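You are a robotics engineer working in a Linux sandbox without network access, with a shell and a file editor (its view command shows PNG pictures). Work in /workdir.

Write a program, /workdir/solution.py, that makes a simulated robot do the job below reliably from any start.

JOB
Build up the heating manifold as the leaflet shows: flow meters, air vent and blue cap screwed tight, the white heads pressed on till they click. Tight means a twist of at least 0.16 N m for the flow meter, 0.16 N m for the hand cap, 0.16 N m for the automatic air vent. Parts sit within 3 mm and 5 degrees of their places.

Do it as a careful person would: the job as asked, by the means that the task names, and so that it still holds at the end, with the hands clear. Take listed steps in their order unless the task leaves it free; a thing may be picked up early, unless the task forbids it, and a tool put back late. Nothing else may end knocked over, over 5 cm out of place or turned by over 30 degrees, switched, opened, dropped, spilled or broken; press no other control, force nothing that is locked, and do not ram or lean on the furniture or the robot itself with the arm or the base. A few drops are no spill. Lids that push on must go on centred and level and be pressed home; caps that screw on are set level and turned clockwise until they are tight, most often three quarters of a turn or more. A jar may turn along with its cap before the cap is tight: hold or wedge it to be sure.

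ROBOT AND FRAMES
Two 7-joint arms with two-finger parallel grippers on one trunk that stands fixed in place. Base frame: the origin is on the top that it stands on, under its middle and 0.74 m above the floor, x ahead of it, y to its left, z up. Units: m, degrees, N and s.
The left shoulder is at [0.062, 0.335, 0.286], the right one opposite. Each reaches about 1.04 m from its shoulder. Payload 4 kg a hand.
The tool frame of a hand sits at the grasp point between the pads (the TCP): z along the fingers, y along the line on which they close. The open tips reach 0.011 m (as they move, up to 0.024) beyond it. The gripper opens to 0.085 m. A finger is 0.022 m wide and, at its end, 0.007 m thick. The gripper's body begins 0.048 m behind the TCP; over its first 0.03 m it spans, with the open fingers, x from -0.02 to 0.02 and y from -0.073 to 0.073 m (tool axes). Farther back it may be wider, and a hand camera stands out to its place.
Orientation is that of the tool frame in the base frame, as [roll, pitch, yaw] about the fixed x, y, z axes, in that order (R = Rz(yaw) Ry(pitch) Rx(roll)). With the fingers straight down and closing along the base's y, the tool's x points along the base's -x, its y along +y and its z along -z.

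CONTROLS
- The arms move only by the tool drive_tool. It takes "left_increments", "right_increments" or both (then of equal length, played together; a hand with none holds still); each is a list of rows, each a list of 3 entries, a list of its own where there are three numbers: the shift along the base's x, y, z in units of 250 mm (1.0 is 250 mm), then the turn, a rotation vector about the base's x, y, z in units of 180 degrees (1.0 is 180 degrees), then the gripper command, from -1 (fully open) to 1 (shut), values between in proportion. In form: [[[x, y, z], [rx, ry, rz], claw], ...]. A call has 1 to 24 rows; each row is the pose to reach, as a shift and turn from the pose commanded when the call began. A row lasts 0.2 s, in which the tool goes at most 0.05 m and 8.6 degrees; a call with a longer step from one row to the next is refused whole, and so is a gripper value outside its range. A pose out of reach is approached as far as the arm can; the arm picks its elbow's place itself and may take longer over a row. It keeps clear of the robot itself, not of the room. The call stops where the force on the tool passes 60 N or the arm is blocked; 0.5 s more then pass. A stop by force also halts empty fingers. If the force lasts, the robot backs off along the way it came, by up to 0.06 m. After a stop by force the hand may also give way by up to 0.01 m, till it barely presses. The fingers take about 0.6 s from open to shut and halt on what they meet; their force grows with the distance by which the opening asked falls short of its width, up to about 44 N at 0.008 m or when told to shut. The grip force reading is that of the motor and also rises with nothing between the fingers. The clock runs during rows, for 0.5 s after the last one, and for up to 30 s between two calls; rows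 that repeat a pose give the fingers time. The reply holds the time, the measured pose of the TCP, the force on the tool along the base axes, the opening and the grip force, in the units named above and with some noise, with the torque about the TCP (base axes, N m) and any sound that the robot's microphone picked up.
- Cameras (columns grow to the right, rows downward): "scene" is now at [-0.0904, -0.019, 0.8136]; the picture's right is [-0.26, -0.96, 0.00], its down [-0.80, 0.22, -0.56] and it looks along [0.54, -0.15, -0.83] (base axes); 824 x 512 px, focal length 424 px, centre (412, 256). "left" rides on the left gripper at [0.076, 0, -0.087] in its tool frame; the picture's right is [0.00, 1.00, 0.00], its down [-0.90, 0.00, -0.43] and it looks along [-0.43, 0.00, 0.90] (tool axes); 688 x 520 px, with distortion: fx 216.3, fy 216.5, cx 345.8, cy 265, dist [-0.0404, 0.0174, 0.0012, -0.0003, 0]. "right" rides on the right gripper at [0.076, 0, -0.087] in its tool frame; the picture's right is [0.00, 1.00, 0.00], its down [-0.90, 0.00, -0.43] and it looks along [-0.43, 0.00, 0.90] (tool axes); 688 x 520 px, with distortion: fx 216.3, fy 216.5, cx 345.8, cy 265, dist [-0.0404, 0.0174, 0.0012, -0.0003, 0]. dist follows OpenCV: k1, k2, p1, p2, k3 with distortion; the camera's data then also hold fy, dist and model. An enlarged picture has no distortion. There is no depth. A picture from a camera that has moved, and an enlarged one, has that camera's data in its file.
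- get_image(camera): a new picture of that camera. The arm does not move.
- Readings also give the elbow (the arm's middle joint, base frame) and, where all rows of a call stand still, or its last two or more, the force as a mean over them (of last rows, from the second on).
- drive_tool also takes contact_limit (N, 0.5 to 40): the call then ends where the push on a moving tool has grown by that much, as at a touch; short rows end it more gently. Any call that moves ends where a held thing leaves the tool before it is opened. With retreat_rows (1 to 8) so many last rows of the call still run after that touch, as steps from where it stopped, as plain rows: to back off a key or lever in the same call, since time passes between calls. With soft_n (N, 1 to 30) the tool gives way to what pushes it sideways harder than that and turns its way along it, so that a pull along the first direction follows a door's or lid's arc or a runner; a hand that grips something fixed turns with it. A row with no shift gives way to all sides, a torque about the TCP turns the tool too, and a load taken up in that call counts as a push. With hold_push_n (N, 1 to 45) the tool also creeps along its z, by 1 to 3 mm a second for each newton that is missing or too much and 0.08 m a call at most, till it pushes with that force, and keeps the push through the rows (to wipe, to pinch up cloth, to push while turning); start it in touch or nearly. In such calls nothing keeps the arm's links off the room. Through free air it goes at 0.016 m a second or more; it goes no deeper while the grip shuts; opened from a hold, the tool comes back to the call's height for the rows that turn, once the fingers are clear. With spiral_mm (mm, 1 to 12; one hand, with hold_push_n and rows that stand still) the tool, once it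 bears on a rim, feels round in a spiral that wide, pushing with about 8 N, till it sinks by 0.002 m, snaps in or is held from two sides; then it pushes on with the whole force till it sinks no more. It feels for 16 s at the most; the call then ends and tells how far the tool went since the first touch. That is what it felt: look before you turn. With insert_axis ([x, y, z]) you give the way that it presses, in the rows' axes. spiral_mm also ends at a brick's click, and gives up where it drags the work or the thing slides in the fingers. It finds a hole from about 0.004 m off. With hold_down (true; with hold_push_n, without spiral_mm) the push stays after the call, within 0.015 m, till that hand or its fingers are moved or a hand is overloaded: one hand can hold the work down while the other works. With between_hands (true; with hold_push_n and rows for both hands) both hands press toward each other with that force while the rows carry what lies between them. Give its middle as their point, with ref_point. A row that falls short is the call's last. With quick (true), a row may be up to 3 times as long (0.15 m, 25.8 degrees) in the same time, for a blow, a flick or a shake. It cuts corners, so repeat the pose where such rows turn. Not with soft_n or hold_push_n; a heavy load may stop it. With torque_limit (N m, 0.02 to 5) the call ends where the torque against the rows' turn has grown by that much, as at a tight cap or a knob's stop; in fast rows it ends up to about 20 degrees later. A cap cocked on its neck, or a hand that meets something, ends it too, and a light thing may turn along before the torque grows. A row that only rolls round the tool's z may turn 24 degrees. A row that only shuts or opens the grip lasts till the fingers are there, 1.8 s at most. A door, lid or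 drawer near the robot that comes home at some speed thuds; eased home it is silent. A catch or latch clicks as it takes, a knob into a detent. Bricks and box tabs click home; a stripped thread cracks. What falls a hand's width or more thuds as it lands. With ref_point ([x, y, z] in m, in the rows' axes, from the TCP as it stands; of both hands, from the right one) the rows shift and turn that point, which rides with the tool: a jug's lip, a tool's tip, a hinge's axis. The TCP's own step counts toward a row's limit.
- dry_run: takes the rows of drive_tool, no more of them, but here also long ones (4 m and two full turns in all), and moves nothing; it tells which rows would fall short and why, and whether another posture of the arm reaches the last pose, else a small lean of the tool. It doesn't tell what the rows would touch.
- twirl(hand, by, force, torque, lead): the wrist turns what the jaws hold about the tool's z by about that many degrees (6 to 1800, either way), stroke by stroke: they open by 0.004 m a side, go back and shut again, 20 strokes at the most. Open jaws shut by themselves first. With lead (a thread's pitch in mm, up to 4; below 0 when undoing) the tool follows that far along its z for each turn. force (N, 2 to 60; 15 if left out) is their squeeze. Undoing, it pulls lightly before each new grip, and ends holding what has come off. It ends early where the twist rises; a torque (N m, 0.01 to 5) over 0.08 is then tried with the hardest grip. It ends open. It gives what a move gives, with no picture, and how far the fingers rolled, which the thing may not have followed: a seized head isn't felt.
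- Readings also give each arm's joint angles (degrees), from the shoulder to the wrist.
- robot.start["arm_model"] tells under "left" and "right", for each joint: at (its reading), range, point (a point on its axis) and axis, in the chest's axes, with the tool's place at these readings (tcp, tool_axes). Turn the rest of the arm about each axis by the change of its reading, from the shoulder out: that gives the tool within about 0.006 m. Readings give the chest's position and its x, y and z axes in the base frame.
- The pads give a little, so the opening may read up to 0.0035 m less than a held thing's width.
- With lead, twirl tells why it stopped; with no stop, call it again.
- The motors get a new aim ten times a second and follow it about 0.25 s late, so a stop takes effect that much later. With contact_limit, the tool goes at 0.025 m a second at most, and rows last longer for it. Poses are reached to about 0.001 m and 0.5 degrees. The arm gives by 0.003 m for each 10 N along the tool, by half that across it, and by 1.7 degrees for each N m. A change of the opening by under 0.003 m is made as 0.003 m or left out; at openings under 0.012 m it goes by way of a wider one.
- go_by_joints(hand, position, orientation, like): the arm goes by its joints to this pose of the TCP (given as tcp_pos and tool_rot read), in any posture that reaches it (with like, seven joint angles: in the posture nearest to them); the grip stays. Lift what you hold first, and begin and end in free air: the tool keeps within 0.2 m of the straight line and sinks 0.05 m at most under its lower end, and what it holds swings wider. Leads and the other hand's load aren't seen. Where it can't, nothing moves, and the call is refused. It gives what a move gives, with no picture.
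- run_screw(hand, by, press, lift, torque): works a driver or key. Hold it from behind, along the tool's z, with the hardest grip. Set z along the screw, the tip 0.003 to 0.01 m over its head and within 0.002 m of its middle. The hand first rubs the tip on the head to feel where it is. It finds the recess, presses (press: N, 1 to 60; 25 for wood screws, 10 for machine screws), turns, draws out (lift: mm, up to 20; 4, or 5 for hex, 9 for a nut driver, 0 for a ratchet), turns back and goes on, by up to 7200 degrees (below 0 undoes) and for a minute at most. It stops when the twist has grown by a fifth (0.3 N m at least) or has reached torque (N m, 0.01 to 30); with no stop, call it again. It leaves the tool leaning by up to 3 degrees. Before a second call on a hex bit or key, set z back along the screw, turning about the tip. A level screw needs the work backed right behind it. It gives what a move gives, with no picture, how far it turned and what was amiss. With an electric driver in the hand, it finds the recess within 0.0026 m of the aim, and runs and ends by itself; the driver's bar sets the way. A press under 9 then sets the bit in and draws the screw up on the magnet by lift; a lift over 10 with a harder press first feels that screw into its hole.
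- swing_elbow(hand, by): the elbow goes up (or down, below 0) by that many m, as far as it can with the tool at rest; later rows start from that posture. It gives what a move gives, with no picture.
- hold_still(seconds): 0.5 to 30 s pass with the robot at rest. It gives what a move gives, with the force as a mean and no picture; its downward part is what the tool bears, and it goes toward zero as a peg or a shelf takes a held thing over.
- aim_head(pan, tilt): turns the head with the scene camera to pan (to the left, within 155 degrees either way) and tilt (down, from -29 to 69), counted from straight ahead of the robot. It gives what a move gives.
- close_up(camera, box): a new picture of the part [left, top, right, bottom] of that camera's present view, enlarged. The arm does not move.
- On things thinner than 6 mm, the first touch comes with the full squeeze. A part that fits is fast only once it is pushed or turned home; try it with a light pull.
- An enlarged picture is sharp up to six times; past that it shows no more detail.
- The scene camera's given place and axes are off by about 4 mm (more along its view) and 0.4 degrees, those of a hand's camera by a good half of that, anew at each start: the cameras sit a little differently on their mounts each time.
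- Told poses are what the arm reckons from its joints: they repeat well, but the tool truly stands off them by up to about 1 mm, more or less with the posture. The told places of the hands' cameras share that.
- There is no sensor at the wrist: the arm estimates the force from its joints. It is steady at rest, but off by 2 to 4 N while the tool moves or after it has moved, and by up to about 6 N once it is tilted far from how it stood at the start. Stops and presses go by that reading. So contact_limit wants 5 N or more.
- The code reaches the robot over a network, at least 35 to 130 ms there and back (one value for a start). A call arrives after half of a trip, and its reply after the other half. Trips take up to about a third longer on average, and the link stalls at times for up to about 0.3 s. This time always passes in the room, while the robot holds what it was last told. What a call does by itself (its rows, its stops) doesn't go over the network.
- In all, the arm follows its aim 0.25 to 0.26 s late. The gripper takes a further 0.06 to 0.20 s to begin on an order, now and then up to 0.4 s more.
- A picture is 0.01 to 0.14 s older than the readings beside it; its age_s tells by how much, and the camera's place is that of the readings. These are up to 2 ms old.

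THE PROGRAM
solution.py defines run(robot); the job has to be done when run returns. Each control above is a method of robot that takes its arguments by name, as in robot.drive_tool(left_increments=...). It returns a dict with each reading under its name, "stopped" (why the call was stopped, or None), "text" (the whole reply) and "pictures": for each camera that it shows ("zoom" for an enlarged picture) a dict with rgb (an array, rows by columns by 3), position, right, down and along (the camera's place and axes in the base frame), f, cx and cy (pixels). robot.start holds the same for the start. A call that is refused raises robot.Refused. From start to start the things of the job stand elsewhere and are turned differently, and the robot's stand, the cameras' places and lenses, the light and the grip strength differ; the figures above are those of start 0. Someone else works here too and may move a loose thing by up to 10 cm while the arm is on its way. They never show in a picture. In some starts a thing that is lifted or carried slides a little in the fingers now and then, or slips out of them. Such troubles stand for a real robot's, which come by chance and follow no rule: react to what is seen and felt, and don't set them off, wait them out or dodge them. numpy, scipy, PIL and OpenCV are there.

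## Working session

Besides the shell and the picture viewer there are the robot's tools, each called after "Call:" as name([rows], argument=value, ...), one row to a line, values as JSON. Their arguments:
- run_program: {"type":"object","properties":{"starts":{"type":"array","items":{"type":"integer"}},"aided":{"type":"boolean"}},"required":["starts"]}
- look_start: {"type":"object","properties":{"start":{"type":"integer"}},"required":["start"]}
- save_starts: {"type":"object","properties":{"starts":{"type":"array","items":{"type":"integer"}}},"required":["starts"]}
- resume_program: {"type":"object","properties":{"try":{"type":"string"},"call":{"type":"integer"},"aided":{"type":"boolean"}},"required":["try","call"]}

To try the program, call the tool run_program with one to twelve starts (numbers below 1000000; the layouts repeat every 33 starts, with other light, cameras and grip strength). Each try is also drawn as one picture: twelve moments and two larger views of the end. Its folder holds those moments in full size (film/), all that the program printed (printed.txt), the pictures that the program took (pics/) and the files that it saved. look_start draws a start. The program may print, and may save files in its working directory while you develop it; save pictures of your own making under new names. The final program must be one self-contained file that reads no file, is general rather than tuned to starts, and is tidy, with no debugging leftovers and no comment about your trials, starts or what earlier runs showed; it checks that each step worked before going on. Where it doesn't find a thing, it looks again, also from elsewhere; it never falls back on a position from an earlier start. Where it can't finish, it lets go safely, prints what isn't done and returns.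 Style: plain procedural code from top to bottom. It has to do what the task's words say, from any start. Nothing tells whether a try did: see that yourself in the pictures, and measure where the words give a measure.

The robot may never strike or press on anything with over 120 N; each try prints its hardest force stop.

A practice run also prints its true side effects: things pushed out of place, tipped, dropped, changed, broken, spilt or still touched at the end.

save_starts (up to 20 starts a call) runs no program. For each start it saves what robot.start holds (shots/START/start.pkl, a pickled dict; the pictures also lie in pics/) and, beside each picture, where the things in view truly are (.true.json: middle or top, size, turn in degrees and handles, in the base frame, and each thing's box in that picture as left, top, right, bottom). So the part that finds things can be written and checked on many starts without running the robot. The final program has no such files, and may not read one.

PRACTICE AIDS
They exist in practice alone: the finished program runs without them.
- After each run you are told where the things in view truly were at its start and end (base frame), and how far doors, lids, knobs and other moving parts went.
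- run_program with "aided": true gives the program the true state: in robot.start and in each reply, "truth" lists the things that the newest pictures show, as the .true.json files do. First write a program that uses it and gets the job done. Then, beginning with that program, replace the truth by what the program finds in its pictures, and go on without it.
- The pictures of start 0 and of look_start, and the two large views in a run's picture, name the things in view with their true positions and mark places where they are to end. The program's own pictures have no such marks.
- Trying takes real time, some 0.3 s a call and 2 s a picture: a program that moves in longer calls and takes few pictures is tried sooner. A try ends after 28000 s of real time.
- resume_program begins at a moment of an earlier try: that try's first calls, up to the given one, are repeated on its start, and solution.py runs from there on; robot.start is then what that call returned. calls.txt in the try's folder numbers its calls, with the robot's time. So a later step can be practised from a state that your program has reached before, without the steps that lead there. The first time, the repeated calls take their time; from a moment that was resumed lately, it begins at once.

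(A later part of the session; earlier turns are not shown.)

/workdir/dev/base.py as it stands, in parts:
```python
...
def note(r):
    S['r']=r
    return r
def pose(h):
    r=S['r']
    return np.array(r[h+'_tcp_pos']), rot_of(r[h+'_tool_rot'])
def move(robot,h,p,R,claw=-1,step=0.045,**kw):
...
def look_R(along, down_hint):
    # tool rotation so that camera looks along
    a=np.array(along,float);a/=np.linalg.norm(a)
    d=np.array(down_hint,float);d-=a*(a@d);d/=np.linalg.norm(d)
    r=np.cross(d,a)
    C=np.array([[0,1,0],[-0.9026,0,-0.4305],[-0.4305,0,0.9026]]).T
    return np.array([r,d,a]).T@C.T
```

Call:
run_program(starts=[0], aided=true)

```text
start 0: the program ran to its end; ended at 9 s after 10 calls; force stops 0; side effects: none; picture: runs/004_start0/film.png
truly, at the start (base frame, m): heating manifold middle [0.524, -0.12, 0.053], turned 0.0 degrees; seat bush middle [0.683, -0.244, 0.009], turned 21.0 degrees; lock ring middle [0.301, -0.26, 0.006], turned 93.0 degrees; valve insert middle [0.319, -0.208, 0.011], turned -141.0 degrees; seat bush middle [0.333, -0.17, 0.009], turned 144.0 degrees; lock ring middle [0.364, -0.316, 0.006], turned 46.0 degrees; valve insert middle [0.443, -0.349, 0.011], turned 58.0 degrees; seat bush middle [0.726, -0.36, 0.009], turned -56.0 degrees; lock ring middle [0.551, -0.234, 0.006], turned 4.0 degrees; valve insert middle [0.729, -0.297, 0.011], turned -27.0 degrees; dial thermometer middle [0.787, -0.206, 0.013], turned -10.0 degrees; flow meter middle [0.479, -0.264, 0.013], turned 131.0 degrees; flow meter middle [0.272, -0.104, 0.013], turned -146.0 degrees; flow meter middle [0.568, -0.341, 0.013], turned 7.0 degrees; actuator head middle [0.399, -0.241, 0.019], turned 69.0 degrees;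 actuator head middle [0.722, -0.112, 0.019], turned 48.0 degrees
truly, at the end (base frame, m): heating manifold middle [0.524, -0.12, 0.053], turned 0.0 degrees; seat bush middle [0.683, -0.244, 0.009], turned 21.0 degrees; lock ring middle [0.301, -0.26, 0.006], turned 93.0 degrees; valve insert middle [0.319, -0.208, 0.011], turned -141.0 degrees; seat bush middle [0.333, -0.17, 0.009], turned 144.0 degrees; lock ring middle [0.364, -0.316, 0.006], turned 46.0 degrees; valve insert middle [0.443, -0.349, 0.011], turned 58.0 degrees; seat bush middle [0.726, -0.36, 0.009], turned -56.0 degrees; lock ring middle [0.551, -0.234, 0.006], turned 4.0 degrees; valve insert middle [0.729, -0.297, 0.011], turned -27.0 degrees; dial thermometer middle [0.787, -0.206, 0.013], turned -10.0 degrees; flow meter middle [0.479, -0.264, 0.013], turned 131.0 degrees; flow meter middle [0.272, -0.104, 0.013], turned -146.0 degrees; flow meter middle [0.568, -0.341, 0.013], turned 7.0 degrees; actuator head middle [0.399, -0.241, 0.019], turned 69.0 degrees; actuator head middle [0.722, -0.112, 0.019], turned 48.0 degrees
p_pos', 'left_tool_rot', 'left_ft_force', 'left_ft_torque', 'left_opening', 'left_grasp_force', 'left_joint angles', 'left_elbow', 'right_tcp_pos', 'right_tool_rot', 'right_ft_force', 'right_ft_torque', 'right_opening', 'right_grasp_force', 'right_joint angles', 'right_elbow', "left joints allow a turn about the tool's z of", 'chest position', 'chest axes', 'head pan, tilt', 'truth', 'pictures']) dict_keys([])
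taken
[[ 0.          1.          0.        ]
 [ 0.17802791  0.          0.98403408]
 [ 0.98403408  0.         -0.17802791]]
[[ 0.         -1.          0.        ]
 [-0.87675898  0.          0.48094771]
 [-0.48094771  0.         -0.87675898]]
time: 8.5
left_tcp_pos: [0.3508, 0.4492, 0.42]
left_tool_rot: [179.9, 0.0, -180.0]
left_ft_force: [-0.1, 1.1, -0.5]
left_ft_torque: [0.03, -0.05, 0.17]
left_opening: 0.0853
left_grasp_force: 0.1
left_joint angles: [-90.4, 24.6, -102.1, 84.2, 24.5, 100.3, 171.8]
left_elbow: [0.0461, 0.499, 0.6708]
right_tcp_pos: [0.52, -0.0911, 0.2898]
right_tool_rot: [-179.9, 28.7, -89.7]
right_ft_force: [0.6, -0.5, -2.1]
right_ft_torque: [-0.02, -0.13, 0.1]
right_opening: 0.0853
right_grasp_force: 0.1
right_joint angles: [42.1, 29.5, 49.5, 86.9, -51.6, 80.9, -73.5]
right_elbow: [0.222, -0.194, 0.6489]
right joints allow a turn about the tool's z of: [110.0, -270.0]
chest position: [-0.0003, 0.0, 0.2857]
chest axes: [[1.0, 0.0, 0.0], [0.0, 1.0, 0.0], [0.0, 0.0, 1.0]]
head pan, tilt: [-15.3, 55.6]
{'position': array([ 0.521 , -0.1998,  0.3288]), 'right': array([-1.    , -0.0025, -0.0011]), 'down': array([-0.0023,  0.5865,  0.81  ]), 'along': array([-0.0013,  0.81  , -0.5865]), 'f': 418.9, 'cx': 677.2, 'cy': 525.6, 'age_s': 0.025, 'rgb': (516, 688, 3)}
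{'position': array([ 0.521 , -0.1998,  0.3289]), 'right': array([-1.    , -0.0021, -0.0012]), 'down': array([-0.0022,  0.5864,  0.8101]), 'along': array([-0.001 ,  0.8101, -0.5864]), 'f': 418.9, 'cx': 16.1, 'cy': 525.6, 'age_s': 0.028, 'rgb': (516, 688, 3)}
{'position': array([ 0.5209, -0.1999,  0.3289]), 'right': array([-1.    , -0.0019, -0.0012]), 'down': array([-0.0021,  0.5864,  0.8101]), 'along': array([-8.000e-04,  8.101e-01, -5.864e-01]), 'f': 418.9, 'cx': 347.2, 'cy': 525.6, 'age_s': 0.031, 'rgb': (516, 688, 3)}
{'position': array([ 0.5209, -0.1999,  0.3289]), 'right': array([-1.    , -0.0018, -0.0011]), 'down': array([-0.002 ,  0.5863,  0.8101]), 'along': array([-7.000e-04,  8.101e-01, -5.864e-01]), 'f': 419.5, 'cx': 347.2, 'cy': 268.8, 'age_s': 0.024, 'rgb': (516, 688, 3)}
```

```bash
cd /workdir; ls -R runs/004_start0; cat runs/004_start0/calls.txt; head -c 3000 runs/004_start0/printed.txt
```

```text
runs/004_start0:
calls.txt
film
film.png
pics
printed.txt
solution.py

runs/004_start0/film:
00_0s.png
01_0s.png
02_5s.png
03_5s.png
04_5s.png
05_5s.png
06_5s.png
07_5s.png
08_5s.png
09_5s.png
10_9s.png
11_9s.png

runs/004_start0/pics:
000_left.json
000_left.png
000_right.json
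000_right.png
000_scene.json
000_scene.png
003_scene.json
003_scene.png
004_zoom.json
004_zoom.png
005_zoom.json
005_zoom.png
007_right.json
007_right.png
008_zoom.json
008_zoom.png
009_zoom.json
009_zoom.png
010_zoom.json
010_zoom.png
011_zoom.json
011_zoom.png
1 5.1 s drive_tool
2 5.1 s get_image
3 5.2 s close_up
4 5.3 s close_up
5 8.5 s drive_tool
6 8.6 s get_image
7 8.6 s close_up
8 8.7 s close_up
9 8.8 s close_up
10 8.8 s close_up
time: 5.1
left_tcp_pos: [0.3509, 0.449, 0.42]
left_tool_rot: [179.9, 0.0, -180.0]
left_ft_force: [-0.2, 1.1, -0.5]
left_ft_torque: [0.0, -0.08, 0.17]
left_opening: 0.0853
left_grasp_force: 0.0
left_joint angles: [-90.3, 24.6, -102.1, 84.2, 24.5, 100.3, 171.7]
left_elbow: [0.0461, 0.499, 0.6708]
right_tcp_pos: [0.4066, -0.4232, 0.3134]
right_tool_rot: [180.0, 0.0, 180.0]
right_ft_force: [0.1, 0.7, 0.1]
right_ft_torque: [-0.03, 0.06, -0.07]
right_opening: 0.0853
right_grasp_force: 0.0
right_joint angles: [48.8, 23.0, 89.8, 98.9, -23.3, 81.8, -135.4]
right_elbow: [0.181, -0.2098, 0.671]
left joints allow a turn about the tool's z of: [30.0, -360.0]
chest position: [-0.0003, 0.0, 0.2857]
chest axes: [[1.0, 0.0, 0.0], [0.0, 1.0, 0.0], [0.0, 0.0, 1.0]]
head pan, tilt: [-15.3, 55.6]
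dict_keys(['stopped', 'text', 'time', 'left_tcp_pos', 'left_tool_rot', 'left_ft_force', 'left_ft_torque', 'left_opening', 'left_grasp_force', 'left_joint angles', 'left_elbow', 'right_tcp_pos', 'right_tool_rot', 'right_ft_force', 'right_ft_torque', 'right_opening', 'right_grasp_force', 'right_joint angles', 'right_elbow', "left joints allow a turn about the tool's z of", 'chest position', 'chest axes', 'head pan, tilt', 'truth', 'pictures']) dict_keys([])
taken
[[ 0.          1.          0.        ]
 [ 0.17802791  0.          0.98403408]
 [ 0.98403408  0.         -0.17802791]]
[[ 0.         -1.          0.        ]
 [-0.87675898  0.          0.48094771]
 [-0.48094771  0.         -0.87675898]]
time: 8.5
left_tcp_pos: [0.3508, 0.4492, 0.42]
left_tool_rot: [179.9, 0.0, -180.0]
left_ft_force: [-0.1, 1.1, -0.5]
left_ft_torque: [0.03, -0.05, 0.17]
left_opening: 0.0853
left_grasp_force: 0.1
left_joint angles: [-90.4, 24.6, -102.1, 84.2, 24.5, 100.3, 171.8]
left_elbow: [0.0461, 0.499, 0.6708]
right_tcp_pos: [0.52, -0.0911, 0.2898]
right_tool_rot: [-179.9, 28.7, -89.7]
right_ft_force: [0.6, -0.5, -2.1]
right_ft_torque: [-0.02, -0.13, 0.1]
right_opening: 0.0853
right_grasp_force: 0.1
right_joint angles: [42.1, 29.5, 49.5, 86.9, -51.6, 80.9, -73.5]
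right_elbow: [0.222, -0.194, 0.6489]
right joints allow a turn about the tool's z of: [110.0, -270.0]
chest position: [-0.0003, 0.0, 0.2857]
chest axes: [[1.0, 0.0, 0.0], [0.0, 1.0, 0.0], [0.0, 0.0, 1.0]]
head pan, tilt: [-15.3, 55.6]
{'position': array([ 0.521 , -0.1998,  0.3288]), 'right': array([-1.    , -0.0025, -0.0011]), 'down': array([-0.0023,  0.5865,  0.81  ]), 'along': array([-0.0013,  0.81  , -0.5865]), 'f': 418.9, 'cx': 677.2, 'cy': 525.6, 'age_s': 0.025, 'rgb': (516, 688, 3)}
{'position': array([ 0.521 , -0.1998,  0.3289]), 'right': array([-1.    , -0.0021, -0.0012]), 'down': array([-0.0022,  0.5864,  0.8101]), 'along': array([-0.001 ,  0.8101, -0.5864]), 'f': 418.9, 'cx': 16.1, 'cy': 525.6, 'age_s': 0.028, 'rgb': (516, 688, 3)}
{'position': array([ 0.5209, -0.1999,  0.3289]), 'right': array([-1.    , -0.0019, -0.0012]), 'down': array([-0.0021,  0.5864,  0.8101]), 'along': array([-8.000e-04,  8.101e-01, -5.864e-01]), 'f': 418.9,
```

View /workdir/runs/004_start0/film.png

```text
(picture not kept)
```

```bash
cd /workdir; cat dev/base.py > solution.py; cat >> solution.py <<'E'
def run(robot):
    note(robot.start)
    p,R=pose('left')
    r=move(robot,'left',[0.35,0.45,0.42],R)
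    for cam,tgt in [([0.52,-0.22,0.30],[0.52,0.1,0.28])]:
        R=look_R(np.array(tgt)-cam,[0,0,1])
        p=np.array(cam)-R@np.array([0.076,0,-0.087])
        r=move(robot,'right',p,R)
        print(r['text'])
        robot.get_image(camera='right')
        for y in [40,120,200]:
          for x in [160,280,400]:
            r=robot.close_up(camera='right',box=[x,y,x+130,y+98])
E
```

```text
(no output)
```

Call:
run_program(starts=[0], aided=true)

```text
start 0: the program ran to its end; ended at 9 s after 12 calls; force stops 0; side effects: none; picture: runs/005_start0/film.png
truly, at the start (base frame, m): heating manifold middle [0.524, -0.12, 0.053], turned 0.0 degrees; seat bush middle [0.683, -0.244, 0.009], turned 21.0 degrees; lock ring middle [0.301, -0.26, 0.006], turned 93.0 degrees; valve insert middle [0.319, -0.208, 0.011], turned -141.0 degrees; seat bush middle [0.333, -0.17, 0.009], turned 144.0 degrees; lock ring middle [0.364, -0.316, 0.006], turned 46.0 degrees; valve insert middle [0.443, -0.349, 0.011], turned 58.0 degrees; seat bush middle [0.726, -0.36, 0.009], turned -56.0 degrees; lock ring middle [0.551, -0.234, 0.006], turned 4.0 degrees; valve insert middle [0.729, -0.297, 0.011], turned -27.0 degrees; dial thermometer middle [0.787, -0.206, 0.013], turned -10.0 degrees; flow meter middle [0.479, -0.264, 0.013], turned 131.0 degrees; flow meter middle [0.272, -0.104, 0.013], turned -146.0 degrees; flow meter middle [0.568, -0.341, 0.013], turned 7.0 degrees; actuator head middle [0.399, -0.241, 0.019], turned 69.0 degrees; actuator head middle [0.722, -0.112, 0.019], turned 48.0 degrees
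truly, at the end (base frame, m): heating manifold middle [0.524, -0.12, 0.053], turned 0.0 degrees; seat bush middle [0.683, -0.244, 0.009], turned 21.0 degrees; lock ring middle [0.301, -0.26, 0.006], turned 93.0 degrees; valve insert middle [0.319, -0.208, 0.011], turned -141.0 degrees; seat bush middle [0.333, -0.17, 0.009], turned 144.0 degrees; lock ring middle [0.364, -0.316, 0.006], turned 46.0 degrees; valve insert middle [0.443, -0.349, 0.011], turned 58.0 degrees; seat bush middle [0.726, -0.36, 0.009], turned -56.0 degrees; lock ring middle [0.551, -0.234, 0.006], turned 4.0 degrees; valve insert middle [0.729, -0.297, 0.011], turned -27.0 degrees; dial thermometer middle [0.787, -0.206, 0.013], turned -10.0 degrees; flow meter middle [0.479, -0.264, 0.013], turned 131.0 degrees; flow meter middle [0.272, -0.104, 0.013], turned -146.0 degrees; flow meter middle [0.568, -0.341, 0.013], turned 7.0 degrees; actuator head middle [0.399, -0.241, 0.019], turned 69.0 degrees; actuator head middle [0.722, -0.112, 0.019], turned 48.0 degrees
time: 8.4
left_tcp_pos: [0.3508, 0.4491, 0.42]
left_tool_rot: [179.9, 0.0, -180.0]
left_ft_force: [-0.2, 1.1, -0.5]
left_ft_torque: [0.01, -0.07, 0.18]
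left_opening: 0.0853
left_grasp_force: 0.1
left_joint angles: [-90.4, 24.6, -102.1, 84.3, 24.5, 100.2, 171.8]
left_elbow: [0.0461, 0.499, 0.6708]
right_tcp_pos: [0.5201, -0.1069, 0.3241]
right_tool_rot: [-179.7, 61.0, -89.5]
right_ft_force: [0.3, -0.3, -2.1]
right_ft_torque: [-0.08, -0.19, 0.03]
right_opening: 0.0853
right_grasp_force: 0.1
right_joint angles: [22.5, 34.0, 44.2, 96.8, -76.3, 98.4, -48.9]
right_elbow: [0.284, -0.245, 0.6319]
right joints allow a turn about the tool's z of: [120.0, -230.0]
chest position: [-0.0003, 0.0, 0.2857]
chest axes: [[1.0, 0.0, 0.0], [0.0, 1.0, 0.0], [0.0, 0.0, 1.0]]
head pan, tilt: [-15.3, 55.6]
```

```bash
cd /workdir; ls runs/005_start0/pics; python3 - <<'E'
import cv2,glob,numpy as np
fs=sorted(glob.glob('runs/005_start0/pics/*zoom.png'))
ims=[cv2.resize(cv2.imread(f),(688,516)) for f in fs]
rows=[np.hstack(ims[i*3:i*3+3]) for i in range(3)]
cv2.imwrite('pics/leaf.png',cv2.rotate(np.vstack(rows),cv2.ROTATE_180))
E
```

```text
000_left.json
000_left.png
000_right.json
000_right.png
000_scene.json
000_scene.png
004_right.json
004_right.png
005_zoom.json
005_zoom.png
006_zoom.json
006_zoom.png
007_zoom.json
007_zoom.png
008_zoom.json
008_zoom.png
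009_zoom.json
009_zoom.png
010_zoom.json
010_zoom.png
011_zoom.json
011_zoom.png
012_zoom.json
012_zoom.png
013_zoom.json
013_zoom.png
```

View /workdir/pics/leaf.png

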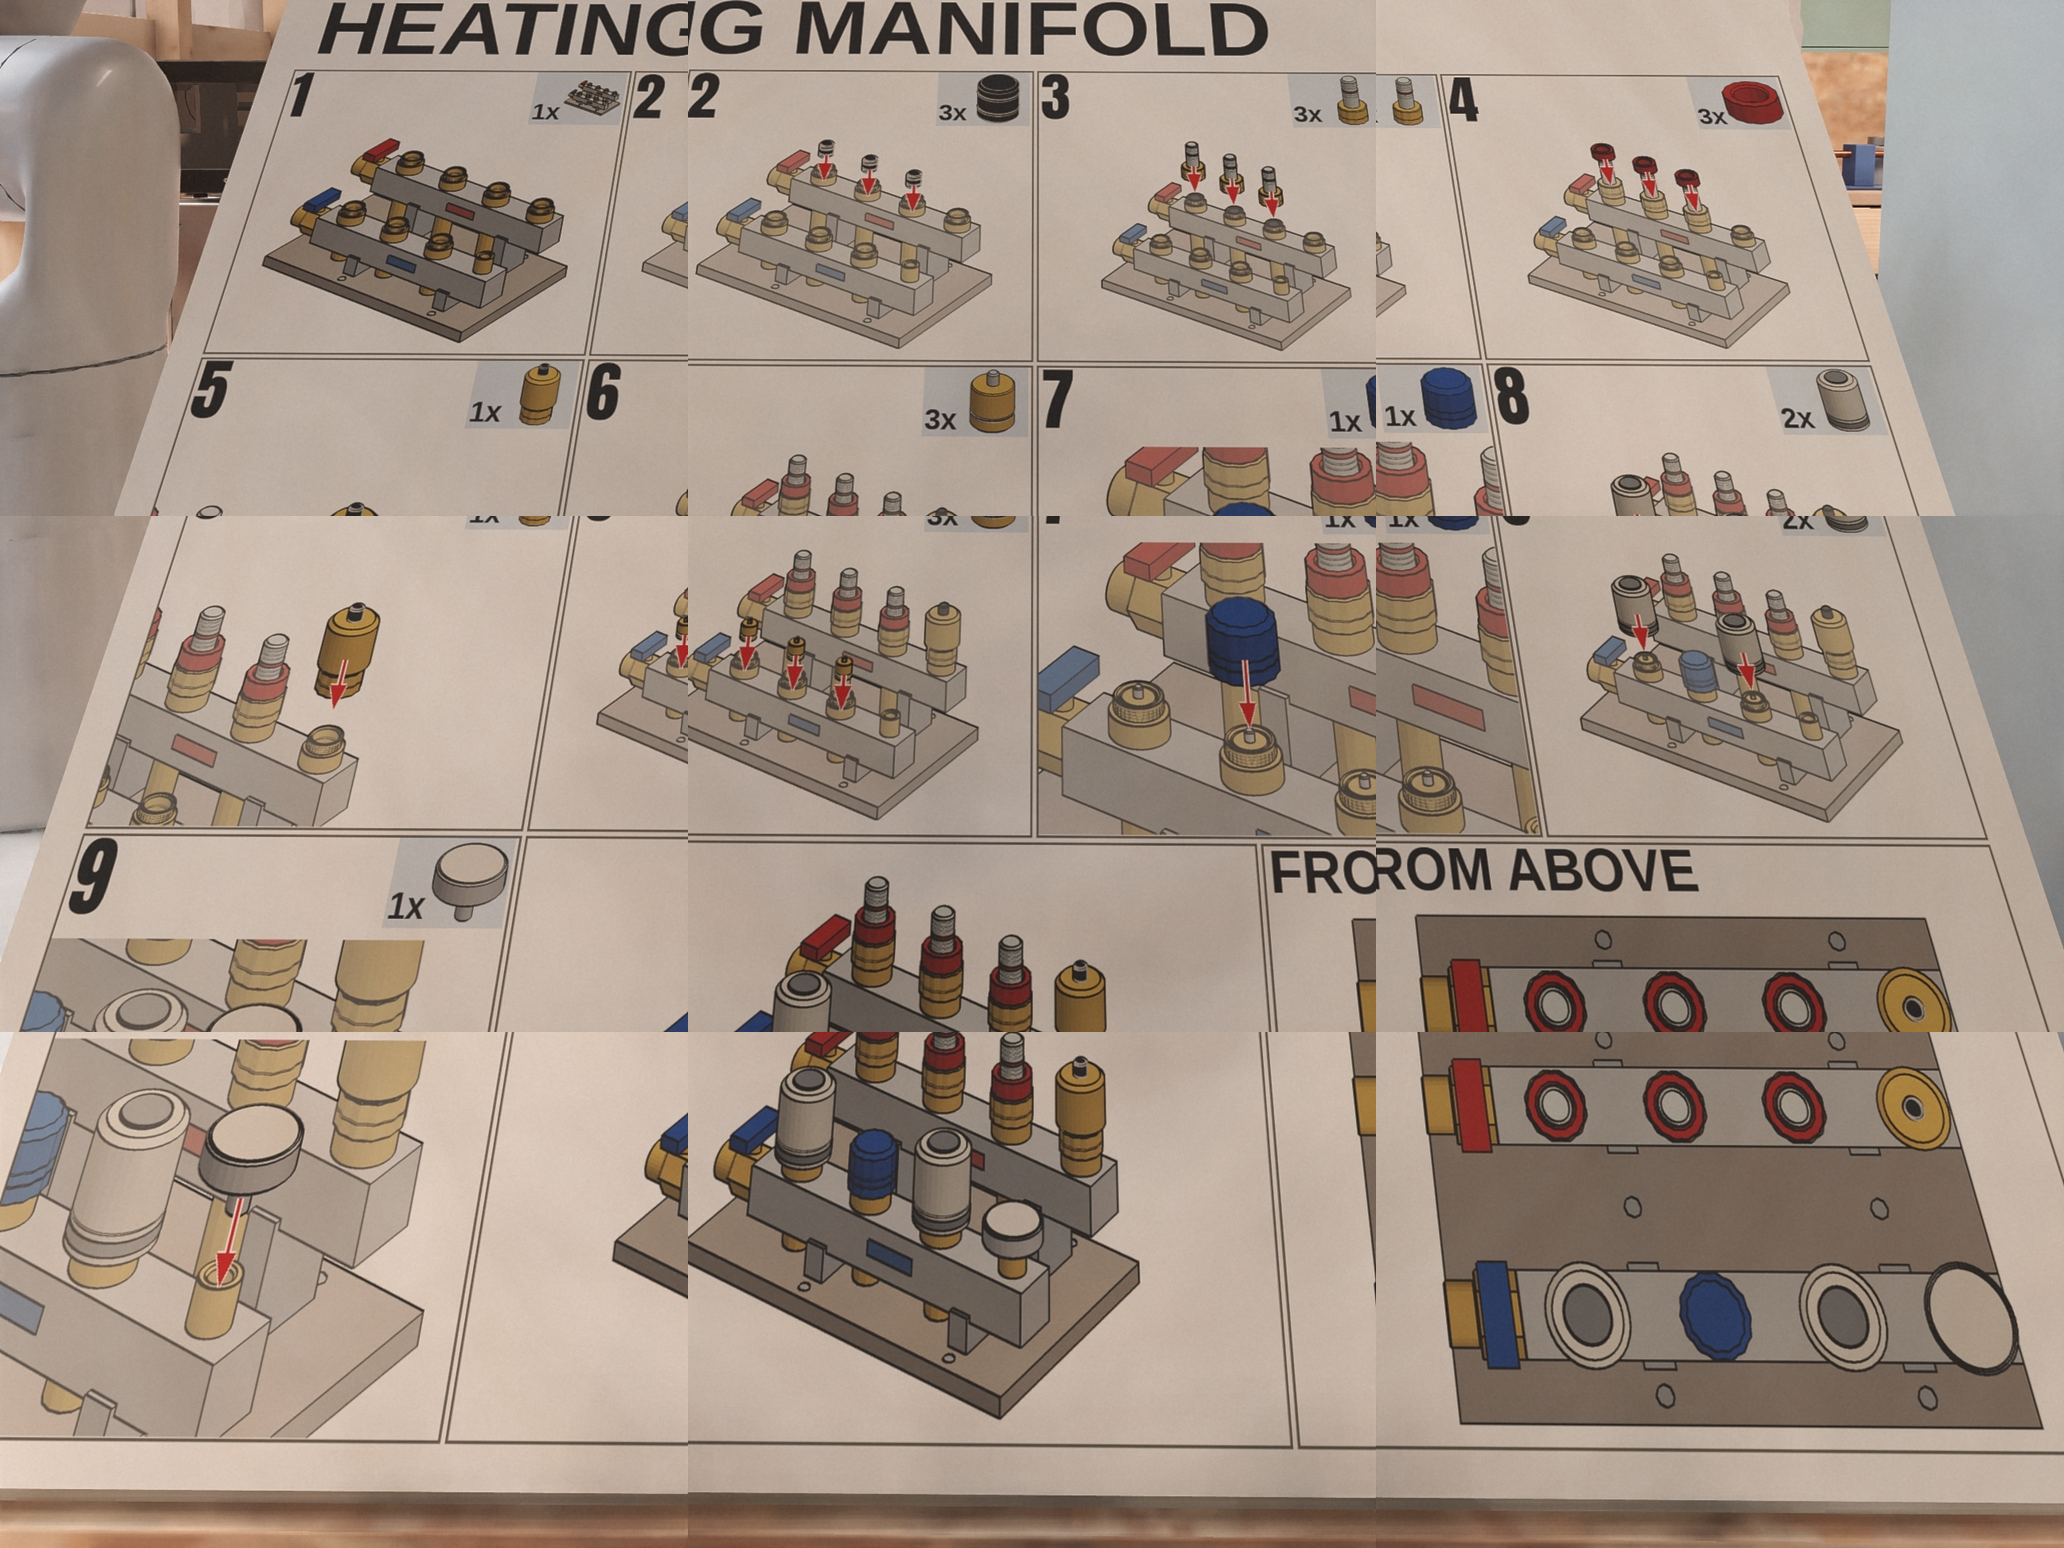

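```bash
cd /workdir; python3 - <<'E'
import cv2,glob,numpy as np,pickle,json
ims=[]
for s in range(35):
    d=pickle.load(open(f'shots/{s}/start.pkl','rb'))
    p=d['pictures']['scene']
    T=json.load(open(f'shots/{s}/pics/000_scene.true.json'))['things']
    m=[t for t in T if t['name']=='heating manifold'][0]
    c=np.array(m['centre'])+[0,-0.04,0]-p['position']
    u=int(p['cx']+p['f']*(c@p['right'])/(c@p['along']));v=int(p['cy']+p['f']*(c@p['down'])/(c@p['along']))
    im=cv2.copyMakeBorder(p['rgb'][...,::-1],200,200,200,200,0)[v+200-130:v+200+140,u+200-170:u+200+150].copy()
    im=cv2.resize(im,None,fx=1.5,fy=1.5,interpolation=cv2.INTER_CUBIC)
    cv2.putText(im,str(s),(5,25),0,0.9,(0,255,255),2)
    ims.append(im)
ims.append(ims[0]*0)
for k in range(3):
    cv2.imwrite(f'pics/all{k}.png',np.vstack([np.hstack(ims[k*12+i*4:k*12+i*4+4]) for i in range(3)]))
for s in range(35):
    seen={}
    for c in ['scene','left','right']:
        for t in json.load(open(f'shots/{s}/pics/000_{c}.true.json'))['things']:
            seen[(t['name'],tuple(t['centre']))]=t
    from collections import defaultdict
    g=defaultdict(list)
    for (n,c),t in seen.items(): g[n].append(t['tilt'])
    m=[t for t in seen.values() if t['name']=='heating manifold'][0]
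    C=np.array([t['centre'] for t in seen.values()])
    print(s,m['centre'][:2],m['yaw'],C.min(0)[:2],C.max(0)[:2],{k.split()[-1]:v for k,v in sorted(g.items()) if k!='heating manifold' and (any(v) or k in('hand cap','dial thermometer','automatic air vent'))})
E
```

```text
0 [0.524, -0.12] 0.0 [ 0.272 -0.36 ] [ 0.787 -0.104] {'head': [90, 90], 'thermometer': [50], 'meter': [101, 101, 101]}
1 [0.52, -0.134] -3.0 [ 0.255 -0.366] [ 0.823 -0.059] {'head': [90, 90], 'thermometer': [0], 'meter': [101, 101, 101], 'cap': [0]}
2 [0.474, -0.22] 0.0 [ 0.228 -0.448] [ 0.766 -0.199] {'head': [90, 90], 'thermometer': [0], 'meter': [101, 101, 101]}
3 [0.524, -0.12] 0.0 [ 0.26  -0.328] [ 0.792 -0.08 ] {'head': [90, 90], 'thermometer': [0], 'meter': [101, 101, 101]}
4 [0.524, -0.17] 0.0 [ 0.264 -0.413] [ 0.777 -0.126] {'head': [90, 90], 'thermometer': [0], 'meter': [101, 101, 101]}
5 [0.524, -0.12] 0.0 [ 0.243 -0.358] [ 0.742 -0.084] {'head': [90, 0], 'thermometer': [0], 'meter': [101, 101, 101]}
6 [0.524, -0.12] 0.0 [ 0.265 -0.378] [ 0.765 -0.088] {'head': [90, 90], 'thermometer': [0], 'meter': [101, 101, 101]}
7 [0.508, -0.132] -5.0 [ 0.246 -0.372] [ 0.792 -0.064] {'head': [0, 90], 'thermometer': [0], 'meter': [101, 101, 101]}
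8 [0.574, -0.17] 0.0 [ 0.268 -0.412] [ 0.869 -0.135] {'head': [90, 90], 'thermometer': [0], 'meter': [101, 101, 101]}
9 [0.508, -0.185] -1.0 [ 0.257 -0.406] [ 0.804 -0.108] {'head': [90, 90], 'thermometer': [0], 'meter': [101, 101, 101]}
10 [0.524, -0.12] 0.0 [ 0.254 -0.368] [ 0.788 -0.086] {'head': [90, 90], 'thermometer': [0], 'meter': [101, 101, 101]}
11 [0.524, -0.12] 0.0 [ 0.248 -0.367] [ 0.785 -0.088] {'head': [90, 90], 'thermometer': [0], 'meter': [101, 101, 101]}
12 [0.524, -0.12] 0.0 [ 0.268 -0.373] [ 0.799 -0.085] {'head': [90, 90], 'thermometer': [0], 'meter': [101, 101, 101]}
13 [0.524, -0.12] 0.0 [ 0.293 -0.361] [ 0.835 -0.12 ] {'head': [90, 90], 'thermometer': [0], 'meter': [101, 101, 101]}
14 [0.524, -0.12] 0.0 [ 0.237 -0.361] [ 0.744 -0.062] {'head': [90, 90], 'thermometer': [0], 'meter': [101, 101, 101]}
15 [0.574, -0.22] 0.0 [ 0.317 -0.473] [ 0.847 -0.168] {'head': [90, 90], 'thermometer': [0], 'meter': [101, 101, 101], 'cap': [0]}
16 [0.474, -0.17] 0.0 [ 0.208 -0.419] [ 0.743 -0.132] {'head': [90, 90], 'thermometer': [0], 'meter': [101, 101, 101]}
17 [0.524, -0.12] 0.0 [ 0.245 -0.363] [ 0.813 -0.056] {'head': [90, 90], 'thermometer': [0], 'meter': [101, 101, 101]}
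18 [0.524, -0.12] 0.0 [ 0.259 -0.371] [ 0.794 -0.071] {'head': [90, 90], 'thermometer': [0], 'meter': [101, 101, 101], 'cap': [0]}
19 [0.524, -0.12] 0.0 [ 0.296 -0.353] [ 0.804 -0.095] {'head': [90, 90], 'thermometer': [0], 'meter': [101, 101, 101]}
20 [0.574, -0.17] 0.0 [ 0.318 -0.417] [ 0.865 -0.126] {'head': [90, 90], 'thermometer': [0], 'meter': [101, 101, 101]}
21 [0.474, -0.22] 0.0 [ 0.235 -0.472] [ 0.778 -0.127] {'head': [90, 90], 'thermometer': [0], 'meter': [101, 101, 101], 'cap': [0]}
22 [0.582, -0.126] -1.0 [ 0.289 -0.368] [ 0.825 -0.112] {'head': [90, 90], 'thermometer': [0], 'meter': [101, 101, 101]}
23 [0.524, -0.12] 0.0 [ 0.246 -0.379] [ 0.819 -0.073] {'head': [90, 90], 'thermometer': [0], 'meter': [101, 101, 101]}
24 [0.447, -0.128] -2.0 [ 0.204 -0.369] [ 0.766 -0.06 ] {'head': [90, 90], 'thermometer': [0], 'meter': [101, 101, 101]}
25 [0.524, -0.12] 0.0 [ 0.279 -0.376] [ 0.765 -0.108] {'head': [90, 90], 'thermometer': [0], 'meter': [101, 101, 101]}
26 [0.524, -0.12] 0.0 [ 0.233 -0.366] [ 0.72  -0.105] {'head': [90, 90], 'thermometer': [0], 'meter': [101, 101, 101]}
27 [0.52, -0.235] 2.0 [ 0.235 -0.454] [ 0.792 -0.164] {'head': [90, 90], 'thermometer': [0], 'meter': [101, 101, 101]}
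28 [0.567, -0.221] 0.0 [ 0.296 -0.475] [ 0.856 -0.221] {'head': [90, 90], 'thermometer': [0], 'meter': [101, 101, 101]}
29 [0.524, -0.12] 0.0 [ 0.243 -0.352] [ 0.715 -0.064] {'head': [90, 90], 'thermometer': [0], 'meter': [101, 101, 101]}
30 [0.474, -0.22] 0.0 [ 0.194 -0.448] [ 0.679 -0.153] {'head': [90, 90], 'thermometer': [0], 'meter': [101, 101, 101]}
31 [0.524, -0.12] 0.0 [ 0.244 -0.359] [ 0.79 -0.12] {'head': [90, 90], 'thermometer': [0], 'meter': [101, 101, 101]}
32 [0.5, -0.128] 0.0 [ 0.261 -0.352] [ 0.817 -0.128] {'head': [90, 90], 'thermometer': [0], 'meter': [101, 101, 101]}
33 [0.524, -0.12] 0.0 [ 0.272 -0.36 ] [ 0.787 -0.104] {'head': [90, 90], 'thermometer': [50], 'meter': [101, 101, 101]}
34 [0.52, -0.134] -3.0 [ 0.255 -0.366] [ 0.823 -0.059] {'head': [90, 90], 'thermometer': [0], 'meter': [101, 101, 101]}
```

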